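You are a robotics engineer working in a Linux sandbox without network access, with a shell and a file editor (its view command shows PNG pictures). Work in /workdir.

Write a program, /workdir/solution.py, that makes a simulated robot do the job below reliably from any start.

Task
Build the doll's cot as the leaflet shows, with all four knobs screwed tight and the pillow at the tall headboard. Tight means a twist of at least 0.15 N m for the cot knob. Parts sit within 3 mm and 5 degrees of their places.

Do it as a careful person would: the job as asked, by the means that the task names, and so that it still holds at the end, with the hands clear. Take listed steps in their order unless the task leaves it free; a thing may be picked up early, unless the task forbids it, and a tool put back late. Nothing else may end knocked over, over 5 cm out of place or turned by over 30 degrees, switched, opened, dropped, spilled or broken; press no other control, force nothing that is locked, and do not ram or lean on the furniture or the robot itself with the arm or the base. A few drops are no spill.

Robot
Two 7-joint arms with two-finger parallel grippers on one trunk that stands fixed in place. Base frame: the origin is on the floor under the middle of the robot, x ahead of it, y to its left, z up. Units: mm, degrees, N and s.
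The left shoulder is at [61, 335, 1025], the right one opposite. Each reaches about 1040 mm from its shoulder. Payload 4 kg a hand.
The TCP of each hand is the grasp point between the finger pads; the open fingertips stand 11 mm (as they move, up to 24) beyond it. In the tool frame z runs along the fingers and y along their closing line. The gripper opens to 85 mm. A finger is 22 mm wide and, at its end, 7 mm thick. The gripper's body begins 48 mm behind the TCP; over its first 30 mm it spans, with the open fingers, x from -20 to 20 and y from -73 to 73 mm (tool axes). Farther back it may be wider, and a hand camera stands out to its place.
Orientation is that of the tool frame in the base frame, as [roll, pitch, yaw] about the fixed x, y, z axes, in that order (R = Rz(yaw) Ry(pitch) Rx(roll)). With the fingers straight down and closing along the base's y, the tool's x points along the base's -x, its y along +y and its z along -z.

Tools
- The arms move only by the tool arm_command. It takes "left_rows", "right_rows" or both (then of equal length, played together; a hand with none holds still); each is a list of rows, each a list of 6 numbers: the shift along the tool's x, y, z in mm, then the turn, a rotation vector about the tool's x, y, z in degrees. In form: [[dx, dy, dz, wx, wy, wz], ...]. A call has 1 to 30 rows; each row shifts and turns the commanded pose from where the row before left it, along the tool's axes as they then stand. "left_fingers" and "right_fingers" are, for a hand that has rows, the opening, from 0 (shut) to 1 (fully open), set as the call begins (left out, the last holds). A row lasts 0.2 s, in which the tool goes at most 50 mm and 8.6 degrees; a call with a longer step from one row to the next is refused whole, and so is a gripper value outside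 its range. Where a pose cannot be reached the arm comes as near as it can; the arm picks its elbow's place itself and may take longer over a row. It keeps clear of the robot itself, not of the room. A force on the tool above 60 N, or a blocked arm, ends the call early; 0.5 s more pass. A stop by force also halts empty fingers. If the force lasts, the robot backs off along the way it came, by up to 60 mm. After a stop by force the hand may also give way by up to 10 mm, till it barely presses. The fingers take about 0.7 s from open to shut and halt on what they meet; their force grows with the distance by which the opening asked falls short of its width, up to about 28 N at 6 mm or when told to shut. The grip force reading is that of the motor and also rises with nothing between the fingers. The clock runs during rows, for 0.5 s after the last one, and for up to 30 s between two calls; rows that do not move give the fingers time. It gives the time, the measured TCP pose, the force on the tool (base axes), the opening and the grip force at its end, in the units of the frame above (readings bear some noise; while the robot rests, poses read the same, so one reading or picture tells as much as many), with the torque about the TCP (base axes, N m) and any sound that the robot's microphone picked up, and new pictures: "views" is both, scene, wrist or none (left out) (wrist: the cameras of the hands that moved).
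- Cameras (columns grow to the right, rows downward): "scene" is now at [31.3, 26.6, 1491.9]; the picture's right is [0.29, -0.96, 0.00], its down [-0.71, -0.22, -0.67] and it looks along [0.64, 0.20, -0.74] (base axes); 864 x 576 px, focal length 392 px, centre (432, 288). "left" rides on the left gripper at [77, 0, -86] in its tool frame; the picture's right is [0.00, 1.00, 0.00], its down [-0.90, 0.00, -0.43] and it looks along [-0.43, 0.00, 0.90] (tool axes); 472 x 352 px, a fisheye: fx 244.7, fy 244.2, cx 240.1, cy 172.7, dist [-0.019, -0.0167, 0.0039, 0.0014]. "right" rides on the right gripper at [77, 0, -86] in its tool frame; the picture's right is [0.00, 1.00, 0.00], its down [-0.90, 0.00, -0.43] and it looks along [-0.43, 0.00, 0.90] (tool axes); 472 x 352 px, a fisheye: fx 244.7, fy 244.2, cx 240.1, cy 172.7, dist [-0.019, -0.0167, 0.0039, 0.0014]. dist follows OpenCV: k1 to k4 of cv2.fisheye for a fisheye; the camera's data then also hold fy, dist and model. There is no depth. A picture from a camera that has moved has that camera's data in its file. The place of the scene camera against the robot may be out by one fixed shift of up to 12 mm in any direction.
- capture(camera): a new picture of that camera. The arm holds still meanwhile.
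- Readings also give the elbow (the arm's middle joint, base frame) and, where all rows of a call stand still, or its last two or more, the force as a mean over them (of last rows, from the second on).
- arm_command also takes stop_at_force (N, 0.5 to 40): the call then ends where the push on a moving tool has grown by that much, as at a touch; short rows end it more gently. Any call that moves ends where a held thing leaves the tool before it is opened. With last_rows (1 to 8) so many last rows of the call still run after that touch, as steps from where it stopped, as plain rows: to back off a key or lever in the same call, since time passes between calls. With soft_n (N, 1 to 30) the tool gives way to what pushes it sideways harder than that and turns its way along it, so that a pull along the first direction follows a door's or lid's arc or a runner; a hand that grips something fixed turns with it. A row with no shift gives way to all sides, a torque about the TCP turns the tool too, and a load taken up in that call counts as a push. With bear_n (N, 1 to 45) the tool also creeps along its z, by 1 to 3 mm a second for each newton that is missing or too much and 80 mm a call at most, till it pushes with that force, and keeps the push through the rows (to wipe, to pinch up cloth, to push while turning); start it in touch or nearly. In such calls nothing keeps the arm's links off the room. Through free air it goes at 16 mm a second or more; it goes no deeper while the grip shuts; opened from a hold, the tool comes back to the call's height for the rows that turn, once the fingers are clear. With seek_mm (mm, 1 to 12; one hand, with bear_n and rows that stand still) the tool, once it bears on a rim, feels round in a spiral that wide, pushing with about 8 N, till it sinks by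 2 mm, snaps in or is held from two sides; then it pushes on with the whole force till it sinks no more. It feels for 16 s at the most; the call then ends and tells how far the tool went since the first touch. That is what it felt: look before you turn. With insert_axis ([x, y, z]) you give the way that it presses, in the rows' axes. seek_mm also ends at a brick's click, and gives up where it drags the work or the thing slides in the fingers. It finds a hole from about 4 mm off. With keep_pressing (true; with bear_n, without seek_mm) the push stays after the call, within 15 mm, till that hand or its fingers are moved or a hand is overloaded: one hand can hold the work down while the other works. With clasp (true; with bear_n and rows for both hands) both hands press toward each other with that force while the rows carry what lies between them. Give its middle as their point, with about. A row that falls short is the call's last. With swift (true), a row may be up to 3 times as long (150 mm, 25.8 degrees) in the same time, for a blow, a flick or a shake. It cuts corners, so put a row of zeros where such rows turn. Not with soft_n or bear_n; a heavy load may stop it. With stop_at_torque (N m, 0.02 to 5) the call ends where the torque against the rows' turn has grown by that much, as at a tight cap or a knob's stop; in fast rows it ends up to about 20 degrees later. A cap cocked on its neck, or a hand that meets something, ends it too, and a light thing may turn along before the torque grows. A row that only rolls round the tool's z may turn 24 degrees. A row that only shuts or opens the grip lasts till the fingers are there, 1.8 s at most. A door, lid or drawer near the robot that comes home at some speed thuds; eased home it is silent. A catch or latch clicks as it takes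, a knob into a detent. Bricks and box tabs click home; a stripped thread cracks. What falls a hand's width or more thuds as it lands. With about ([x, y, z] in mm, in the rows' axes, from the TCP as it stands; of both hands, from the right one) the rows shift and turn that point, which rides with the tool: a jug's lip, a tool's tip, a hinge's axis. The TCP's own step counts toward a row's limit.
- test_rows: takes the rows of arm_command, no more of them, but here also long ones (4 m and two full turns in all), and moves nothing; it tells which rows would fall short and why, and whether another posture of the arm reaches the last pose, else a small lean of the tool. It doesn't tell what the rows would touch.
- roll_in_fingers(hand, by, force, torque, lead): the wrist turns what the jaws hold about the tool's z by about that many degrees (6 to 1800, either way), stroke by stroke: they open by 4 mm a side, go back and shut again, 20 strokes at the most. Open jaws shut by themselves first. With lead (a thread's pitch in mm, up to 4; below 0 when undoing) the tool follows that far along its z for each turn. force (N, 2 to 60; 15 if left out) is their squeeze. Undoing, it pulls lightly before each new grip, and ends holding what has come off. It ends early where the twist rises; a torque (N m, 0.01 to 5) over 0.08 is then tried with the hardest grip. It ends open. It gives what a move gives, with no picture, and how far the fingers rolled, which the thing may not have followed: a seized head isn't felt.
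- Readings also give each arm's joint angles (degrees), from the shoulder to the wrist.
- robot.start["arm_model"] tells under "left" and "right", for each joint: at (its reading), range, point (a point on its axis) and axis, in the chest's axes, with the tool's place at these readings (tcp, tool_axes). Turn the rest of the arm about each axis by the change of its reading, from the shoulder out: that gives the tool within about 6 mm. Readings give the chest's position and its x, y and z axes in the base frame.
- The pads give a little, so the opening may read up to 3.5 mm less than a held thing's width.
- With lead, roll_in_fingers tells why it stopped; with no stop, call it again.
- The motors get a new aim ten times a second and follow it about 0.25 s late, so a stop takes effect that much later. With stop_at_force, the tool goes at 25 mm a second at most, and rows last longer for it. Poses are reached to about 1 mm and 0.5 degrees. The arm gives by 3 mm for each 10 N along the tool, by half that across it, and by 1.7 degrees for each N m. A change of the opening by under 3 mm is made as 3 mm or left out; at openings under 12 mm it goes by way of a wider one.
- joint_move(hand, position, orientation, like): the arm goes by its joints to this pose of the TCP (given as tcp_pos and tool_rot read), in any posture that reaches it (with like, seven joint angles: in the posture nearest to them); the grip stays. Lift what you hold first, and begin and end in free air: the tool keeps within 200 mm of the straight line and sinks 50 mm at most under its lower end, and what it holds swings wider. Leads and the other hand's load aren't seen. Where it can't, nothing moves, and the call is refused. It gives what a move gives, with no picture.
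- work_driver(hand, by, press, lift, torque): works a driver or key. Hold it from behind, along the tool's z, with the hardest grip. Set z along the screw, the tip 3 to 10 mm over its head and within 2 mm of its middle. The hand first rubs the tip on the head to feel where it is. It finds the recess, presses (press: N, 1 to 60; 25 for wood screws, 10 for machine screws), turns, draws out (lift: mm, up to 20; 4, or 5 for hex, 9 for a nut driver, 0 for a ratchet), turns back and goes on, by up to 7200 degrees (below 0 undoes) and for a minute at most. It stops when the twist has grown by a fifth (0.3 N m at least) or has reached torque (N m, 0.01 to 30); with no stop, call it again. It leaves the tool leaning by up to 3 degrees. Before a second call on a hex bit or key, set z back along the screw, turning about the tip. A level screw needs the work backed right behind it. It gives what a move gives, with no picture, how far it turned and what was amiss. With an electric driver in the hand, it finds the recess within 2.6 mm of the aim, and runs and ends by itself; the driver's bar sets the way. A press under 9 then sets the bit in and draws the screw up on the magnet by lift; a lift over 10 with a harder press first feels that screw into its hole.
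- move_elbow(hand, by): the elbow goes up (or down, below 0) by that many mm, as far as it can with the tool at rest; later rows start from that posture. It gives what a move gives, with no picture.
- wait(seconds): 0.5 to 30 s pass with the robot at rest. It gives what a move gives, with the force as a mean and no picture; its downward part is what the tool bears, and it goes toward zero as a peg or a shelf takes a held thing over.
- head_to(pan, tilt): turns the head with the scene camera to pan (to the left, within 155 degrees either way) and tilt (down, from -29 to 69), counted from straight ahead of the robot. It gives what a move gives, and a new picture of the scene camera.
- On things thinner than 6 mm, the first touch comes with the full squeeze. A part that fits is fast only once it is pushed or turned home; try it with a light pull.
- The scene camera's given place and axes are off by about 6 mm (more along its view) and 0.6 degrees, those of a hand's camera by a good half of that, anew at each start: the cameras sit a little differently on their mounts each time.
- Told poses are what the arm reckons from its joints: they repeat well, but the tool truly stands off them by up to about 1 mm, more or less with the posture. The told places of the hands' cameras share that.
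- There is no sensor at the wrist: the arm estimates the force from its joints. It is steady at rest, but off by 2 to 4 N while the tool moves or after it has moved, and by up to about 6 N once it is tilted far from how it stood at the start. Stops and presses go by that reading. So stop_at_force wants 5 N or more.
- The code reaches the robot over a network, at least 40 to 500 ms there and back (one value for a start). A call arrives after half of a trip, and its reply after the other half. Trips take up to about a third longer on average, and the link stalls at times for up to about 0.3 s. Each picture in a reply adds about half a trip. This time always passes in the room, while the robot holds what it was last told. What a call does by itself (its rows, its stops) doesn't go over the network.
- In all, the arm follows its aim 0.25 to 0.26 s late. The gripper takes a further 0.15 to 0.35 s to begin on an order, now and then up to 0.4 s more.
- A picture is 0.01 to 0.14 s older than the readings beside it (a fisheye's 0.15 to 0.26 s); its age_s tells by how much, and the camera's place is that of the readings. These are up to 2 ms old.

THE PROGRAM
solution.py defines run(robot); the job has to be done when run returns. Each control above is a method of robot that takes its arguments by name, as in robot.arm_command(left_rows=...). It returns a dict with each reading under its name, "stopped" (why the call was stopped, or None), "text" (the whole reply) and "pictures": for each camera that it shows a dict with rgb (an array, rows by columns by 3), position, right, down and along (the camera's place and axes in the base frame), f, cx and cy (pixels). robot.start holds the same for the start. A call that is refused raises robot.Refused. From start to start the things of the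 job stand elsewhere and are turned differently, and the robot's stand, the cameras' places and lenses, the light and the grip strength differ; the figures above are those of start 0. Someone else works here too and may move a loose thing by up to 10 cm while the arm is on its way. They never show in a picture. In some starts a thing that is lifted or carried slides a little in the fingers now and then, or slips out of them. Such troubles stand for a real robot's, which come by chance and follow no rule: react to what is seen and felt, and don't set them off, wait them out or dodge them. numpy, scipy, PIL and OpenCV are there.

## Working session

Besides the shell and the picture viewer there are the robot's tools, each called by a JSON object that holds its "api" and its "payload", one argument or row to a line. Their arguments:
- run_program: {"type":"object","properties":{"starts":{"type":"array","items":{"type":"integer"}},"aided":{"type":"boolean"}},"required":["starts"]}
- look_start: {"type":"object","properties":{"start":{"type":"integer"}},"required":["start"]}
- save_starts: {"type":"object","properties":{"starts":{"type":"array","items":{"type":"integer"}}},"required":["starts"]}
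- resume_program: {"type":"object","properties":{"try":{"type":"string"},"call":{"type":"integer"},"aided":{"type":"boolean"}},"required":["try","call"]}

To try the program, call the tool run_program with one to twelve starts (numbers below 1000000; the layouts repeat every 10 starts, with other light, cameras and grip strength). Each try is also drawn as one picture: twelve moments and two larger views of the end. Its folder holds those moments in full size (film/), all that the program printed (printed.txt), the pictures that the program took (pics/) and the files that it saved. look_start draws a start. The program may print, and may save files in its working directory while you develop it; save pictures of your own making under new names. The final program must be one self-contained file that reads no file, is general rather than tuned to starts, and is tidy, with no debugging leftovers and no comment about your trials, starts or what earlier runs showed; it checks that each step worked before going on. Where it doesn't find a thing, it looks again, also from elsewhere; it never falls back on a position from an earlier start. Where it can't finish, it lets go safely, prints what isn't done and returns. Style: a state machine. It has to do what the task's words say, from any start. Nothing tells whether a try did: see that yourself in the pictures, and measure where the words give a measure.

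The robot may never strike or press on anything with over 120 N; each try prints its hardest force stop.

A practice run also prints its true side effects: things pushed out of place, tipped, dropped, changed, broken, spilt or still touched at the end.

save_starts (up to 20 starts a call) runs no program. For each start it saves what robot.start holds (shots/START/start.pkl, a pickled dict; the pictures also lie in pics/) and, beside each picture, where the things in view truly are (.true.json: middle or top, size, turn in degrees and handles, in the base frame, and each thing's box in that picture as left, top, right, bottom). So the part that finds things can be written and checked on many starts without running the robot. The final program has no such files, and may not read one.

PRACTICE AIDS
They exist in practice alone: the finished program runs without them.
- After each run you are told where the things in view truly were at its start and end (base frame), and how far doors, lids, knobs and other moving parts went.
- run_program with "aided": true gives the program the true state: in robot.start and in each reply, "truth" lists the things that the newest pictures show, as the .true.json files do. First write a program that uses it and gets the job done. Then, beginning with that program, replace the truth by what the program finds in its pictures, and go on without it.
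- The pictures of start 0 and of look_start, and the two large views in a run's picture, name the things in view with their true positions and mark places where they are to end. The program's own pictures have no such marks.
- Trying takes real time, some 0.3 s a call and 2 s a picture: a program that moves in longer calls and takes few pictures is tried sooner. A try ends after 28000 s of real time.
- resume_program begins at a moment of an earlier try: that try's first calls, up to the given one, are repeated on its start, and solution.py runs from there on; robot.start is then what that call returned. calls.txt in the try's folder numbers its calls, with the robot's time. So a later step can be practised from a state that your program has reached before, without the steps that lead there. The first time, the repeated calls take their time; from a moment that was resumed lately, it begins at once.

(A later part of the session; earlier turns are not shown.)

View /workdir/pics/m.png

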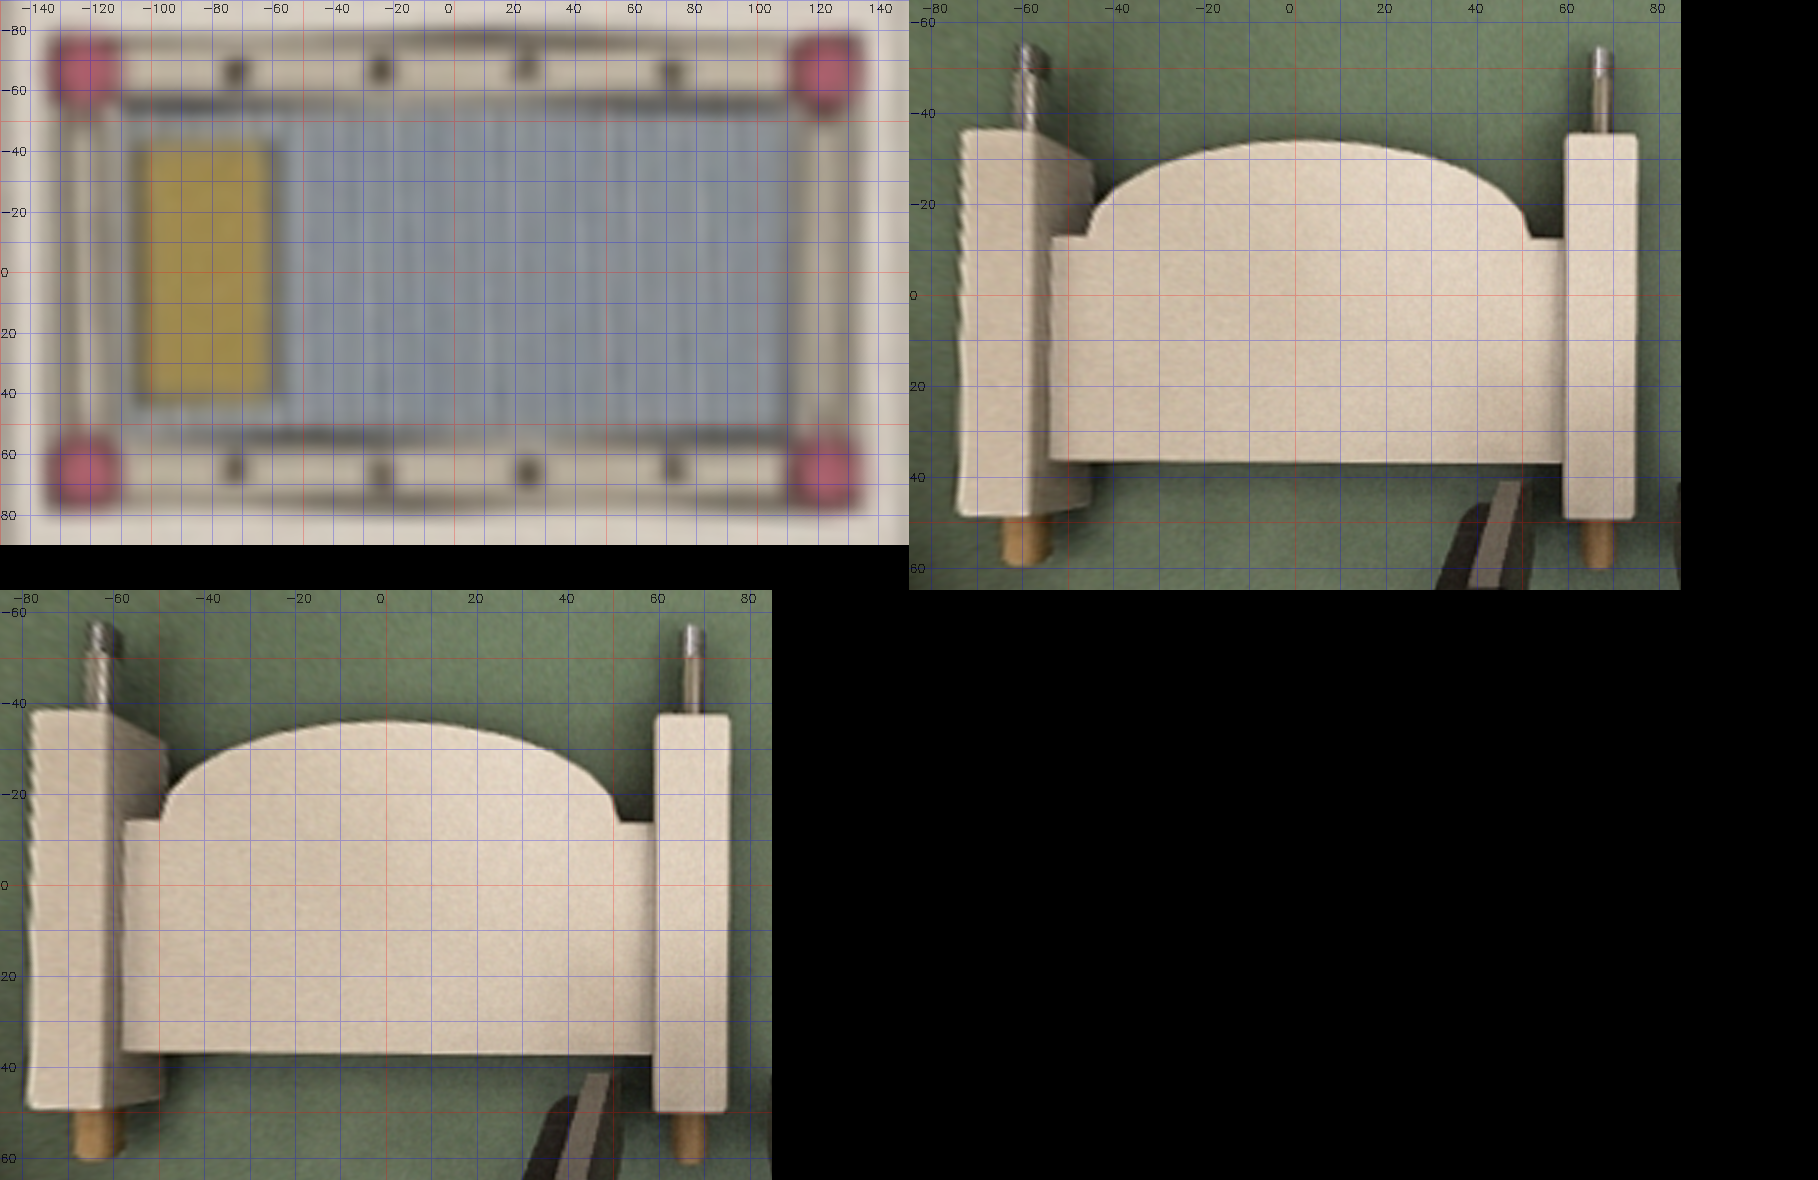

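```bash
cd /workdir; ls; ls runs dev; cat dev/lib.py; cat dev/cam.py
```

```text
dev
pics
runs
shots
solution.py
src
start0
dev:
base0.py
cam.py
corr0.npy
corr1.npy
lib.py
mont.py
t1.py
t2.py
t3.py
t4.py
t5.py
t6.py

runs:
002_start0
003_start1
004_start1
005_start1
006_start1
007_start1
008_start1
import pickle
import cv2
import numpy as np
from scipy.optimize import least_squares
from scipy.spatial.transform import Rotation
np.set_printoptions(precision=2, suppress=True, linewidth=170)

def unit(v):
    v = np.asarray(v, float)
    return v / np.linalg.norm(v, axis=-1, keepdims=True)

def frame(p=(0, 0, 0), R=np.eye(3)):
    T = np.eye(4); T[:3, :3], T[:3, 3] = R, p
    return T
def shift(x=0.0, y=0.0, z=0.0): return frame((x, y, z))
def turn(x=0.0, y=0.0, z=0.0): return frame(R=Rotation.from_rotvec([x, y, z], degrees=True).as_matrix())
def twist(v): return shift(*v[:3]) @ turn(*v[3:6])
def untwist(T): return np.r_[T[:3, 3], Rotation.from_matrix(T[:3, :3]).as_rotvec(degrees=True)]
def flat(x, y, z, yaw): return shift(x, y, z) @ turn(z=yaw)
def inv(T): return frame(-T[:3, :3].T @ T[:3, 3], T[:3, :3].T)
def place(T, pts): return np.asarray(pts, float) @ T[:3, :3].T + T[:3, 3]
def wrap(a, period=360.0): return (a + period / 2) % period - period / 2
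def heading(v): return np.degrees(np.arctan2(v[1], v[0]))
def down(p, yaw): return flat(*p, yaw) @ turn(x=180)     # tool x (camera side) heads along yaw
def aimed(p, z, x):
    z = unit(z); y = unit(np.cross(z, x))
    return frame(p, np.c_[np.cross(y, z), y, z])
STILL = [[0.0] * 6]
MOUNT = frame((76.2, 0, -86.1), np.array([[0, -0.9028, -0.43], [1, 0, 0], [0, -0.43, 0.9028]]))

class Arm:
    def __init__(s, bot, side):
        s.bot, s.side = bot, side
        s.shoulder = np.array([60., 330 if side == 'left' else -330, 1025])
        s.corr = np.zeros(6); s.aim = s.pose
    def read(s, k): return s.bot.last[s.side + '_' + k]
    @property
    def pose(s): return frame(s.read('tcp_pos'), Rotation.from_euler('xyz', s.read('tool_rot'), degrees=True).as_matrix())
    @property
    def force(s): return np.array(s.read('force'), float)
    def posture(s, T):
        w = T[:3, 3] - 309.3 * T[:3, 2] - s.shoulder
        d = np.linalg.norm(w); e = w / d; dd = np.clip(d, 240, 734)
        up = unit(np.array([0, 0, 1.]) - e * e[2])
        a = (420.8 ** 2 - 314.4 ** 2 + dd * dd) / (2 * dd)
        fore = unit(e * (dd - a) - up * np.sqrt(420.8 ** 2 - a * a))
        n = np.cross(fore, T[:3, 2])
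        return np.array([d, np.degrees(np.arctan2(np.linalg.norm(n), fore @ T[:3, 2])), np.degrees(np.arctan2(-n @ T[:3, 0], -n @ T[:3, 1]))])
    def rows(s, rows, fingers=None, **kw):
        rows = [[float(v) for v in r] for r in rows]
        while rows:
            a = {s.side + '_rows': rows[:30]}
            if fingers is not None: a[s.side + '_fingers'] = float(np.clip(fingers / 85, 0, 1))
            r = s.bot.call('arm_command', **a, **kw)
            for w in rows[:30]: s.aim = s.aim @ twist(w)
            rows = rows[30:]
            if r['stopped']:
                s.aim = s.pose; break
        return r
    def path(s, T, step=48, rate=8.4):
        A = s.aim
        ax = np.cross(A[:3, 2], T[:3, 2]); ang = np.degrees(np.arctan2(np.linalg.norm(ax), A[:3, 2] @ T[:3, 2]))
        swing = ax / (np.linalg.norm(ax) + 1e-12) * ang
        roll = untwist(inv(turn(*swing) @ A) @ T)[5]
        def at(k, roll):
            P = turn(*swing * k) @ frame(R=A[:3, :3]) @ turn(z=roll * k); P[:3, 3] = A[:3, 3] + k * (T[:3, 3] - A[:3, 3]); return P
        j7 = s.read('joint angles')[6] * np.sign(s.shoulder[1])
        if abs(roll) > 15 or np.linalg.norm(T[:3, 3] - A[:3, 3]) > 150:
            j = np.unwrap([j7] + [s.posture(at(k, roll))[2] for k in np.linspace(0, 1, 12)], period=360)[-1]
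            if abs(j) > 185: roll -= 360 * np.sign(j)
        n = int(np.ceil(max(np.linalg.norm(T[:3, 3] - A[:3, 3]) / step, np.hypot(ang, roll) / rate, 1e-3)))
        P = [at(k, roll) for k in np.linspace(0, 1, n + 1)]
        return [untwist(inv(a) @ b) for a, b in zip(P, P[1:])]
    def move(s, T, fingers=None, step=48, rest=0, tag='', free=True, **kw):
        if free: s.aim = s.pose
        r = s.rows(s.path(T, step) + STILL * rest, fingers, **kw)
        e = untwist(inv(T) @ s.pose)
        if tag or r['stopped'] or np.abs(e).max() > 2: s.show(f'{tag} err {e}')
        if np.abs(e[:3]).max() > 25 and not r['stopped']: raise RuntimeError('short')
        return r
    def fine(s, T, tol=0.35):
        for i in range(4):
            e = inv(s.pose) @ T
            if np.linalg.norm(e[:3, 3]) < tol and np.abs(untwist(e)[3:]).max() < .25: break
            s.move(T, rest=1)
    def nudge(s, d, step=48, **kw): return s.move(shift(*d) @ s.aim, step=step, free=False, **kw)
    def grip(s, w): return s.rows(STILL, w)
    def show(s, tag):
        r = s.bot.last
        print(f"[{s.bot.n} {r['t']}] {s.side[0]} {tag} p{s.pose[:3,3]} F{s.force} T{s.read('torque')} op {s.read('opening')} g {s.read('grasp_force')} {(r['stopped'] or '')[:40]} {r.get('sound','')}")
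    def shot(s, name): return s.bot.shot(s.side, name)

class Bot:
    def __init__(s, robot):
        s.r, s.last, s.log, s.n = robot, robot.start, [], 0
        s.left, s.right = Arm(s, 'left'), Arm(s, 'right')
    def call(s, name, **kw):
        s.n += 1
        r = getattr(s.r, name)(**kw)
        if 't' in r: s.last = r
        return r
    def shot(s, cam, name):
        r = s.call('capture', camera=cam); pic = r['pictures'][cam]
        s.truth = r.get('truth')
        s.log.append((name, cam, pic, {k: v for k, v in s.last.items() if k != 'pictures'}, r.get('truth')))
        s.save()
        return pic
    def tell(s, *names):
        for t in s.truth or []:
            if any(n in t['name'] for n in names): print('   truth', t['name'], t['centre'], t['yaw'], t['tilt'])
    def extra(s, r): print('   ', {k: v for k, v in r.items() if not k.startswith(('stopped', 'left j', 'right j', 'left_', 'right_', 'chest', 'head', 'text', 'truth', 'pictures'))})
    def save(s): pickle.dump(s.log, open('log.pkl', 'wb'))
import numpy as np, cv2, pickle
from scipy.spatial.transform import Rotation as Rot
from scipy.optimize import least_squares
class Cam:
    def __init__(s,pic,corr=None):
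        s.rgb=pic['rgb']; s.p=np.array(pic['position'],float)
        R=np.array([pic['right'],pic['down'],pic['along']],float).T
        u,_,vt=np.linalg.svd(R); s.R=u@vt
        if corr is not None:
            s.p=s.p+s.R@corr[:3]; s.R=s.R@Rot.from_rotvec(corr[3:6],degrees=True).as_matrix()
        s.f=np.array([pic['f'],pic.get('fy',pic['f'])]); s.c=np.array([pic['cx'],pic['cy']]); s.k=pic.get('dist')
    def proj(s,P):
        q=(np.asarray(P,float)-s.p)@s.R
        if s.k is None: return q[...,:2]/q[...,2:]*s.f+s.c
        r=np.hypot(q[...,0],q[...,1])+1e-9; t=np.arctan2(r,q[...,2]); t2=t*t; k=s.k
        d=t*(1+t2*(k[0]+t2*(k[1]+t2*(k[2]+t2*k[3]))))
        return q[...,:2]*(d/r)[...,None]*s.f+s.c
    def ray(s,uv):
        m=(np.asarray(uv,float)-s.c)/s.f
        if s.k is None: q=np.concatenate([m,np.ones_like(m[...,:1])],-1)
        else:
            d=np.hypot(m[...,0],m[...,1])+1e-9; t=d.copy(); k=s.k
            for _ in range(8):
                t2=t*t; t=d/(1+t2*(k[0]+t2*(k[1]+t2*(k[2]+t2*k[3]))))
            q=np.concatenate([m*(np.sin(t)/d)[...,None],np.cos(t)[...,None]],-1)
        q=q@s.R.T
        return q/np.linalg.norm(q,axis=-1,keepdims=True)
    def hit(s,uv,z):
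        r=s.ray(uv); return s.p+r*((z-s.p[2])/r[...,2:])
    def warp(s,o,ex,ey,w,h,res):
        a=(np.arange(int(w/res))+.5)*res-w/2; b=(np.arange(int(h/res))+.5)*res-h/2
        P=np.asarray(o,float)+a[None,:,None]*np.asarray(ex,float)+b[:,None,None]*np.asarray(ey,float)
        uv=s.proj(P).astype(np.float32)
        return cv2.remap(s.rgb,uv[...,0],uv[...,1],cv2.INTER_CUBIC)
def grid(im,w,h,res,step=10):
    im=np.ascontiguousarray(im[:,:,::-1]); o=im.copy()
    for v in np.arange(-(w//2//step)*step,w/2,step):
        x=int((v+w/2)/res); cv2.line(o,(x,0),(x,im.shape[0]),(0,0,255) if v%50==0 else (255,0,0),1)
        if v%20==0: cv2.putText(im,'%d'%v,(x-10,12),0,.4,(0,0,0),1)
    for v in np.arange(-(h//2//step)*step,h/2,step):
        y=int((v+h/2)/res); cv2.line(o,(0,y),(im.shape[1],y),(0,0,255) if v%50==0 else (255,0,0),1)
        if v%20==0: cv2.putText(im,'%d'%v,(0,y+4),0,.4,(0,0,0),1)
    return cv2.addWeighted(im,.75,o,.25,0)
def spots(rgb):
    g=rgb.astype(np.float32).mean(2)
    bg=cv2.morphologyEx(g,cv2.MORPH_CLOSE,cv2.getStructuringElement(cv2.MORPH_ELLIPSE,(17,17)))
    d=(bg-g)/np.maximum(bg,1)
    n,lab,st,_=cv2.connectedComponentsWithStats(((d>.3)&(bg>130)).astype(np.uint8))
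    out=[]
    for i in range(1,n):
        x,y,w,h,a=st[i]
        if a<4 or w>22 or h>22: continue
        m=cv2.dilate((lab==i).astype(np.uint8),np.ones((3,3),np.uint8))>0
        yy,xx=np.nonzero(m); wt=np.clip(d[m]-.1,0,.35)
        out.append([(xx*wt).sum()/wt.sum(),(yy*wt).sum()/wt.sum(),a])
    return np.array(out)
```

View /workdir/start0/pics/000_scene.png

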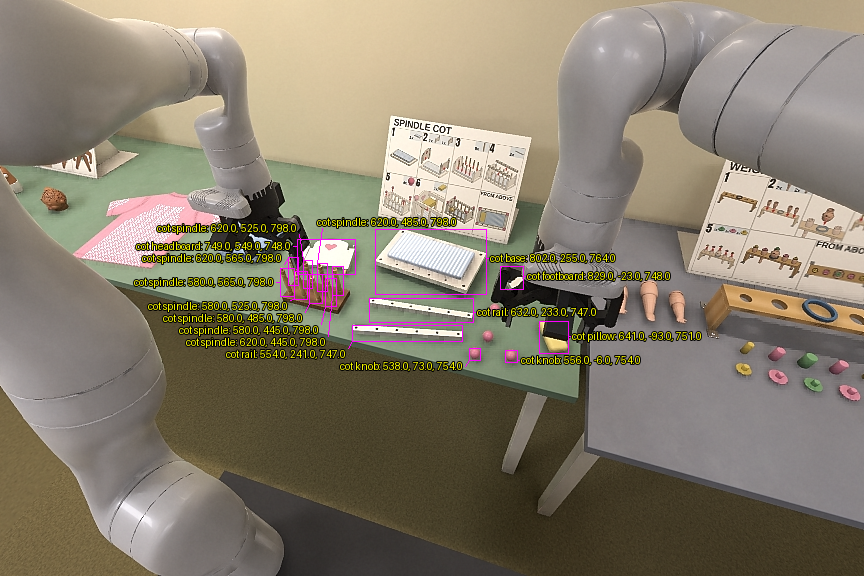

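```bash
cd /workdir; tail -n +112 solution.py; cat runs/006_start1/calls.txt | head -70; ls runs/006_start1 runs/008_start1; python - <<'E'
import json,glob
for s in range(10):
    seen={}
    for f in glob.glob(f'shots/{s}/pics/*.true.json')+glob.glob(f'shots/{s+10}/pics/*.true.json'):
        d=json.load(open(f))
        L=d if isinstance(d,list) else d.get('things',d)
        for t in L:
            if 'cot' in t['name'] and 'spindle' not in t['name']:
                seen[(t['name'],tuple(round(v) for v in t['centre'][:2]))]=t['yaw']
    print(s,' '.join(f"{k[0][4:8]}{k[1]}@{v:.0f}" for k,v in sorted(seen.items())))
E
```

```text
    def save(s): pickle.dump(s.log, open('log.pkl', 'wb'))

def run(robot):
    b = Bot(robot); L, R = b.left, b.right
    L.nudge([0, 0, -14], step=2, stop_at_force=20, tag='down'); L.nudge([0, 0, 2], tag='relax')
    def jm(A, T, like=None):
        kw = dict(like=like) if like else {}
        r = b.call('joint_move', hand=A.side, position=T[:3, 3].tolist(), orientation=Rotation.from_matrix(T[:3, :3]).as_euler('xyz', degrees=True).tolist(), **kw)
        A.aim = A.pose; A.show('jm'); print(untwist(inv(T) @ A.pose), A.read('joint angles'), A.read('elbow')); b.extra(r)
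    jm(R, down([500, -100, 1000], 0), [28, 25, 0, 80, 0, 75, -28])
    def drag(M, n):
        A = L.aim.copy(); P = [M(k) @ A for k in np.linspace(0, 1, n + 1)]
        L.rows([untwist(inv(a) @ c) for a, c in zip(P, P[1:])] + STILL * 2); L.show('drag'); b.shot('scene', 's'); b.tell('foot', 'base')
        print(place(M(1), [c]))
    c = np.array([736, 249, 0.])
    drag(lambda k: shift(x=40 * k), 8); c += [40, 0, 0]
    drag(lambda k: shift(*c) @ turn(z=-20 * k) @ shift(*-c), 10)
    drag(lambda k: shift(*c) @ turn(z=40 * k) @ shift(*-c), 15)
    drag(lambda k: shift(*c) @ turn(z=-20 * k) @ shift(*-c), 10)
    drag(lambda k: shift(x=-130 * k), 15)
    jm(R, down([700, -100, 900], 0), [20, 45, 0, 60, 0, 75, -20])
    jm(R, down([500, -200, 900], 90), [20, 45, 0, 60, 0, 75, 70])
    r = b.call('move_elbow', hand='right', by=100); b.extra(r); print(R.read('joint angles'), R.read('elbow'))
1 5.7 s arm_command
2 5.9 s capture
3 7.1 s arm_command
4 8.8 s arm_command
5 9.0 s capture
6 10.8 s arm_command
7 12.8 s arm_command
8 13.0 s capture
9 17.2 s arm_command
10 17.5 s capture
11 20.2 s arm_command
12 20.5 s capture
13 24.1 s arm_command
14 24.4 s capture
15 24.8 s capture
16 26.5 s arm_command
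17 27.8 s arm_command
18 29.0 s arm_command
19 29.3 s capture
20 29.6 s capture
21 31.4 s arm_command
22 31.7 s capture
23 36.9 s arm_command
24 37.2 s capture
25 38.6 s arm_command
26 38.9 s capture
27 40.1 s arm_command
28 41.3 s arm_command
29 42.4 s arm_command
30 43.5 s arm_command
31 43.8 s capture
32 47.1 s arm_command
33 47.3 s capture
34 47.7 s capture
35 50.2 s arm_command
36 50.4 s capture
runs/006_start1:
calls.txt
film
film.png
log.pkl
pics
printed.txt
solution.py

runs/008_start1:
calls.txt
film
film.png
log.pkl
pics
printed.txt
solution.py
0 base(802, 255)@-98 base(803, 255)@-98 foot(829, -23)@-147 head(749, 549)@-168 knob(538, 73)@165 knob(556, -6)@-109 pill(641, -93)@-64 rail(554, 241)@-78 rail(555, 241)@-78 rail(632, 232)@95 rail(632, 233)@95
1 base(735, 249)@-91 foot(764, -11)@153 head(775, 521)@-176 knob(535, 69)@-106 knob(598, -7)@-113 pill(601, -153)@114 rail(575, 248)@-91 rail(616, 248)@-93
2 base(734, 256)@-94 foot(893, -17)@-147 head(771, 552)@-174 knob(580, 0)@-7 knob(635, -49)@-161 pill(650, -159)@13 rail(564, 210)@-98 rail(620, 250)@-90
3 base(780, 239)@2 base(780, 240)@2 foot(803, 3)@-152 foot(803, 4)@-152 head(816, 544)@-172 knob(569, 38)@47 knob(686, 117)@94 pill(588, -109)@-98 rail(545, 230)@-82 rail(609, 260)@-87
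4 base(762, 248)@72 foot(830, -10)@-178 head(780, 531)@176 knob(565, 71)@-98 knob(614, 37)@-172 pill(574, -70)@100 rail(554, 271)@-78 rail(620, 250)@-90
5 base(776, 226)@-87 foot(737, -38)@-161 head(776, 521)@159 knob(543, 4)@177 knob(566, 80)@-162 pill(585, -81)@114 rail(531, 296)@-91 rail(651, 307)@-92
6 base(779, 288)@2 foot(809, -13)@-162 head(736, 548)@168 head(736, 549)@168 knob(542, 33)@-62 knob(542, 34)@-62 knob(616, 0)@-24 pill(644, -87)@-179 rail(533, 266)@-91 rail(599, 286)@-82
7 base(807, 230)@98 foot(823, -25)@-154 head(752, 539)@-165 knob(572, -35)@-175 knob(643, 18)@-72 pill(652, -94)@44 rail(535, 215)@-89 rail(577, 261)@-93
8 base(789, 234)@0 foot(818, 42)@-159 head(765, 527)@-150 knob(589, 0)@-66 knob(650, 121)@167 pill(600, -58)@-93 rail(563, 265)@95 rail(609, 224)@-91
9 base(739, 268)@-89 foot(826, -28)@-177 head(811, 508)@-171 knob(550, 63)@-166 knob(689, -53)@-93 pill(564, -94)@42 rail(550, 258)@-81 rail(632, 143)@-90
```

```bash
cd /workdir; tail -n +112 runs/006_start1/solution.py; cat runs/006_start1/printed.txt | tail -40; cat dev/t1.py; cat dev/mont.py
```

```text
    def save(s): pickle.dump(s.log, open('log.pkl', 'wb'))

def lean(a): return turn(y=-a)
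def run(robot):
    b = Bot(robot); L, R = b.left, b.right
    # board frame: x=u, y=v (up the posts), z=w
    F = flat(764, -11, 748, 153 + 90) @ shift(y=-49)
    a = np.radians(25); t = np.array([0, np.sin(a), -np.cos(a)])
    tip = np.array([66, -9 + 11 * np.cos(a), -7 + 11 * np.sin(a)])
    G = aimed(tip - 23.5 * t, t, [0, 1, 0])
    print(R.posture(F @ G))
    R.move(shift(z=100) @ F @ G, 34, tag='above'); R.shot('r_above')
    R.move(F @ G @ shift(z=-25), tag='near'); R.move(F @ G, step=8, stop_at_force=8, tag='at'); R.shot('r_at')
    R.grip(0); R.show('gripped'); R.nudge([0, 0, 150], step=25, tag='lift'); R.shot('r_held'); b.tell('foot')
    g = np.radians(45); v = np.array([0, np.cos(g), np.sin(g)]); w = np.array([0, -np.sin(g), np.cos(g)])
    H = frame([480, -30, 960], np.c_[np.cross(v, w), v, w])
    R.move(H @ G, tag='present'); print(R.read('joint angles'), R.posture(R.pose)); R.shot('r_pres'); b.tell('foot'); print(place(H, [0, 49, 0]))
    K = aimed([-15, 72, 0], [-0.2, -1, 0], [-1, 0, 0])
    print(L.posture(H @ K))
    L.move(H @ K @ shift(z=-70), 40, tag='meet'); print(L.read('joint angles')); L.shot('l_meet')
    L.move(H @ K, step=15, stop_at_force=8, tag='on'); L.shot('l_on'); b.shot('scene', 'sc')
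    L.grip(0); L.show('took'); R.show('giver'); R.grip(40); R.move(H @ G @ shift(z=-60), tag='off'); R.shot('r_off'); L.shot('l_held')
    R.move(H @ G @ shift(z=-120, x=-30), 85, tag='off'); R.shot('r_off2')
    L.move(down([700, 330, 950], 0)); L.shot('l_base'); b.tell('base')
    tb = [x for x in b.truth if 'base' in x['name']][0]
    B = flat(*tb['centre'][:2], 772, tb['yaw'])
    mid = place(B, [[-121.21, -66.41, 0], [-121.73, 65.38, 0]]); u = unit(mid[0] - mid[1])
    P = frame(mid.mean(0), np.c_[u, [0, 0, 1], np.cross(u, [0, 0, 1])])
    L.move(shift(z=100) @ P @ K, tag='over'); L.shot('l_over'); b.tell('foot')
    T = shift(z=16) @ P @ K
    L.move(T); L.fine(T); L.shot('l_hover'); b.tell('foot')
    def observe(target, d, dist, side, name):
        C = aimed(np.array(target) - unit(d) * dist, d, np.cross(side, d)); T = C @ inv(MOUNT)
        R.move(T, rest=2, tag=name); print(R.read('joint angles'), R.posture(T)); R.shot(name)
    observe(P[:3, 3] + [0, 0, 20], [0.45, 1, -0.9], 270, [0, 0, -1], 'o1')
    b.shot('scene', 'sc2')
    L.nudge([0, 0, -19], step=2, stop_at_force=10, tag='down'); R.shot('o2'); b.tell('foot'); print(T[:3, 3])
[613.24  44.69  82.73]
[1 5.7] r above err [-0.1  -1.61 -0.11  0.14 -0.3  -0.09] p[683. -42. 867.] F[-2.   0.7  0.1] T[-0.17, -0.16, -0.16] op 33.6 g 0.1  
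[3 7.1] r near err [-0.03  0.8   0.54 -0.03  0.2  -0.36] p[672.8 -39.5 789.1] F[-0.8 -1.7  1. ] T[0.31, 0.0, 0.06] op 33.6 g 0.1  
[4 8.8] r at err [ 0.13  0.85 -0.55 -0.28  0.1   0.18] p[681.9 -44.2 767.5] F[-1.  -0.1  1.9] T[0.14, 0.05, -0.02] op 33.6 g 0.0  
[6 10.8] r gripped p[681.9 -43.7 767.7] F[-0.8  0.   1.9] T[0.15, 0.02, 0.0] op 16.1 g 23.0  
[7 12.8] r lift err [ 0.26  0.81 -1.15 -0.34 -0.    0.09] p[681.8 -44.1 918.1] F[-0.5 -1.6  0.5] T[0.25, 0.08, 0.02] op 16.1 g 22.8  
   truth cot footboard [763.0, -12.0, 898.0] -154.0 90
[9 17.2] r present err [-0.64 -0.1   0.16 -0.28  0.41 -0.44] p[545.9 -49.8 966.4] F[ 0.4 -0.5 -0.3] T[0.05, 0.1, 0.23] op 16.1 g 22.9  
[-36.5, 66.9, -66.2, 97.0, -22.1, 36.4, 105.6] [ 486.64   74.97 -142.49]
   truth cot footboard [479.0, 5.0, 994.0] 90.0 45
[480.     4.65 994.65]
[ 515.7    71.4  -164.55]
[11 20.2] l meet err [-0.56  0.14  0.39 -0.07  0.06  0.01] p[ 479.2   69.2 1059. ] F[ 2.5  0.9 -1.6] T[-0.4, 0.66, -0.26] op 40.1 g 0.0  
[10.0, 27.3, 7.2, 86.2, -48.4, 83.2, -165.1]
[13 24.1] l on err [-0.06 -0.35 -0.21 -0.07 -0.01  0.09] p[ 465.1   20.8 1011.3] F[3.  1.4 0.2] T[-0.2, 0.73, -0.29] op 40.1 g 0.0  
[16 26.5] l took p[ 465.    21.5 1011.2] F[2.8 1.2 0.2] T[-0.11, 0.64, -0.23] op 7.9 g 23.0  
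[16 26.5] r giver p[545.8 -49.7 966.2] F[-0.5 -0.9 -0.4] T[-0.02, 0.01, 0.1] op 16.1 g 23.2  
[18 29.0] r off err [ 0.47 -0.3   0.06  0.01  0.    0.07] p[ 545.7 -105.9  988. ] F[ 0.   0.1 -1. ] T[0.21, 0.11, 0.21] op 40.3 g 0.0  
[21 31.4] r off err [-1.18  0.2   0.6   0.2   0.1  -0.  ] p[ 546.2 -172.6  978.6] F[-0.8 -0.7 -0.8] T[0.22, 0.02, -0.05] op 85.2 g 0.1  
   truth cot base [735.0, 249.0, 764.0] -91.0 0
[25 38.6] l over err [-0.57  0.46  0.8  -0.11 -0.01  0.03] p[751.2 369.8 943.1] F[1.9 1.6 1.5] T[-0.15, 0.43, -0.21] op 7.9 g 23.2  
   truth cot footboard [738.0, 370.0, 917.0] -91.0 2
   truth cot footboard [738.0, 370.0, 834.0] -91.0 1
[32 47.1] r o1 err [ 0.27  0.85  0.39  0.14 -0.09  0.14] p[678.7 239.7 868.8] F[-0.2  0.4 -0.3] T[0.0, -0.01, 0.1] op 85.2 g 0.0  
[0.7, 95.6, -81.5, 74.4, -22.0, -10.6, 113.0] [ 582.09   47.64 -152.04]
[35 50.2] l down err [  3.51   0.05 -15.    -0.21  -0.21   0.03] p[752.1 370.2 856.4] F[0.  0.6 1.9] T[0.05, 0.28, 0.08] op 7.9 g 22.6 stopped in row 8 (left hand): the force  
   truth cot footboard [738.0, 370.0, 831.0] -91.0 0
[751.6  370.26 860.  ]
import sys; sys.path.insert(0,'dev')
from cam import *
from base0 import rpy
np.set_printoptions(precision=2,suppress=True,linewidth=150)
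L={l[0]:l for l in pickle.load(open('runs/003_start1/log.pkl','rb'))}
names=[n for n in L if n[0] in 'c']
for n in names[:4]:
    l=L[n]; R=rpy(l[3]['left_tool_rot']); C=Cam(l[2]); print(R.T@(C.p-l[3]['left_tcp_pos']), (R.T@C.R).ravel().round(4).tolist())
def fr(c,yaw):
    a=np.radians(yaw); return np.array(c,float),np.array([np.cos(a),np.sin(a),0]),np.array([-np.sin(a),np.cos(a),0])
pts=[]
c,ex,ey=fr([735,249,772],-91)
for sy in(-1,1):
    for x in(-122,-72,-24,24,72,122): pts.append(c+ex*x+ey*sy*66)
for c,yw in(([575,248,755],-91),([616,248,755],-93)):
    c,ex,ey=fr(c,yw)
    for x in(-122,-72,-24,24,72,122): pts.append(c+ex*x)
pts=np.array(pts); corr=np.zeros(6)
S={n:spots(L[n][2]['rgb']) for n in names}
for tol in(12,4,2.5):
    obs=[]
    for n in names:
        uv=Cam(L[n][2],corr).proj(pts)
        for i,u in enumerate(uv):
            if len(S[n])==0: continue
            d=np.hypot(*(S[n][:,:2]-u).T); j=d.argmin()
            if d[j]<tol and S[n][j,2]>7: obs.append((n,i,S[n][j,:2]))
    p0=pts.copy()
    def res(x):
        C={n:Cam(L[n][2],x[:6]) for n in names}; P=x[6:].reshape(-1,3)
        return np.r_[np.concatenate([C[n].proj(P[i])-u for n,i,u in obs]),(P-p0).ravel()*.01,x[:3]*.05,x[3:6]*.5]
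    r=least_squares(res,np.r_[corr,pts.ravel()],loss='soft_l1',f_scale=.5)
    corr=r.x[:6]; pts=r.x[6:].reshape(-1,3)
    print(len(obs),corr,np.median(np.abs(r.fun[:2*len(obs)])))
cnt=np.bincount([o[1] for o in obs],minlength=24)
for k,(c,yw) in enumerate((([735,249,0],-91),([735,249,0],-91),([575,248,0],-91),([616,248,0],-93))):
    c,ex,ey=fr(c,yw)
    print(cnt[6*k:6*k+6]); print(np.array([[(pts[i]-c)@ex,(pts[i]-c)@ey,pts[i][2]] for i in range(6*k,6*k+6)]).T)
for n in names:
    e=np.array([Cam(L[n][2],corr).proj(pts[i])-u for m,i,u in obs if m==n])
    if len(e): print(n,len(e),e.mean(0),e.std(0))
np.save('dev/corr1.npy',corr)
from mont import mont
ims=[]
for n,o in (('s0',[580,485,800]),('s0',[580,525,800]),('s1',[580,445,800]),('s3',[620,485,800])):
    C=Cam(L[n][2],corr); d=np.array(o)-C.p; ex=np.cross(d,[0,0,1]); ex/=np.linalg.norm(ex)
    ims.append(grid(C.warp(o,ex,[0,0,-1],50,130,.15),50,130,.15,5))
mont(ims,4,'pics/m1.png')
mont([L[n][2]['rgb'][:,:,::-1].copy() for n in ('c3','s0','f2','f0')],2,'pics/m.png',1.4)
import sys,pickle,cv2,numpy as np
def mont(ims,cols,out,scale=1,labels=None):
    o=[]
    for i,im in enumerate(ims):
        im=cv2.resize(im,None,fx=scale,fy=scale,interpolation=cv2.INTER_CUBIC)
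        if labels: cv2.putText(im,str(labels[i]),(5,18),0,0.6,(0,255,255),2)
        o.append(im)
    H=max(a.shape[0] for a in o);W=max(a.shape[1] for a in o)
    o=[np.pad(a,((0,H-a.shape[0]),(0,W-a.shape[1]),(0,0))) for a in o]
    while len(o)%cols:o.append(o[0]*0)
    cv2.imwrite(out,np.vstack([np.hstack(o[i:i+cols]) for i in range(0,len(o),cols)]))
if __name__=='__main__':
    L=pickle.load(open(sys.argv[1],'rb'))
    names=sys.argv[4:]
    S=[l for n in names for l in L if l[0]==n]
    mont([l[2]['rgb'][:,:,::-1].copy() for l in S],int(sys.argv[2]),'/workdir/pics/m.png',float(sys.argv[3]),[l[0] for l in S])
```

View /workdir/runs/006_start1/film.png

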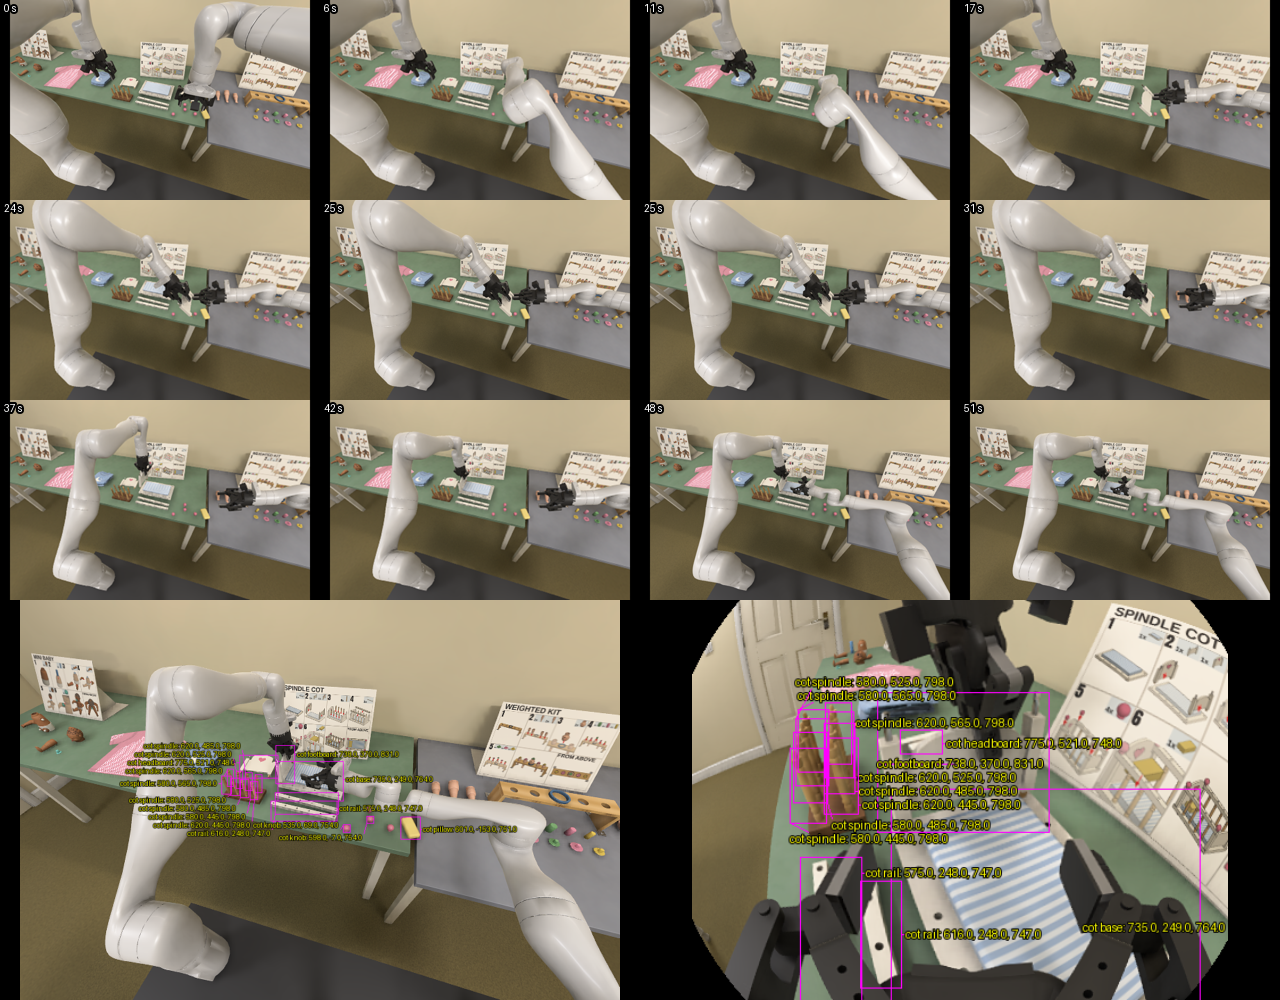

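```bash
cd /workdir; python dev/mont.py runs/006_start1/log.pkl 3 1.3 r_above r_held r_pres l_meet r_off r_off2 l_held l_over l_hover
```

```text
(no output)
```

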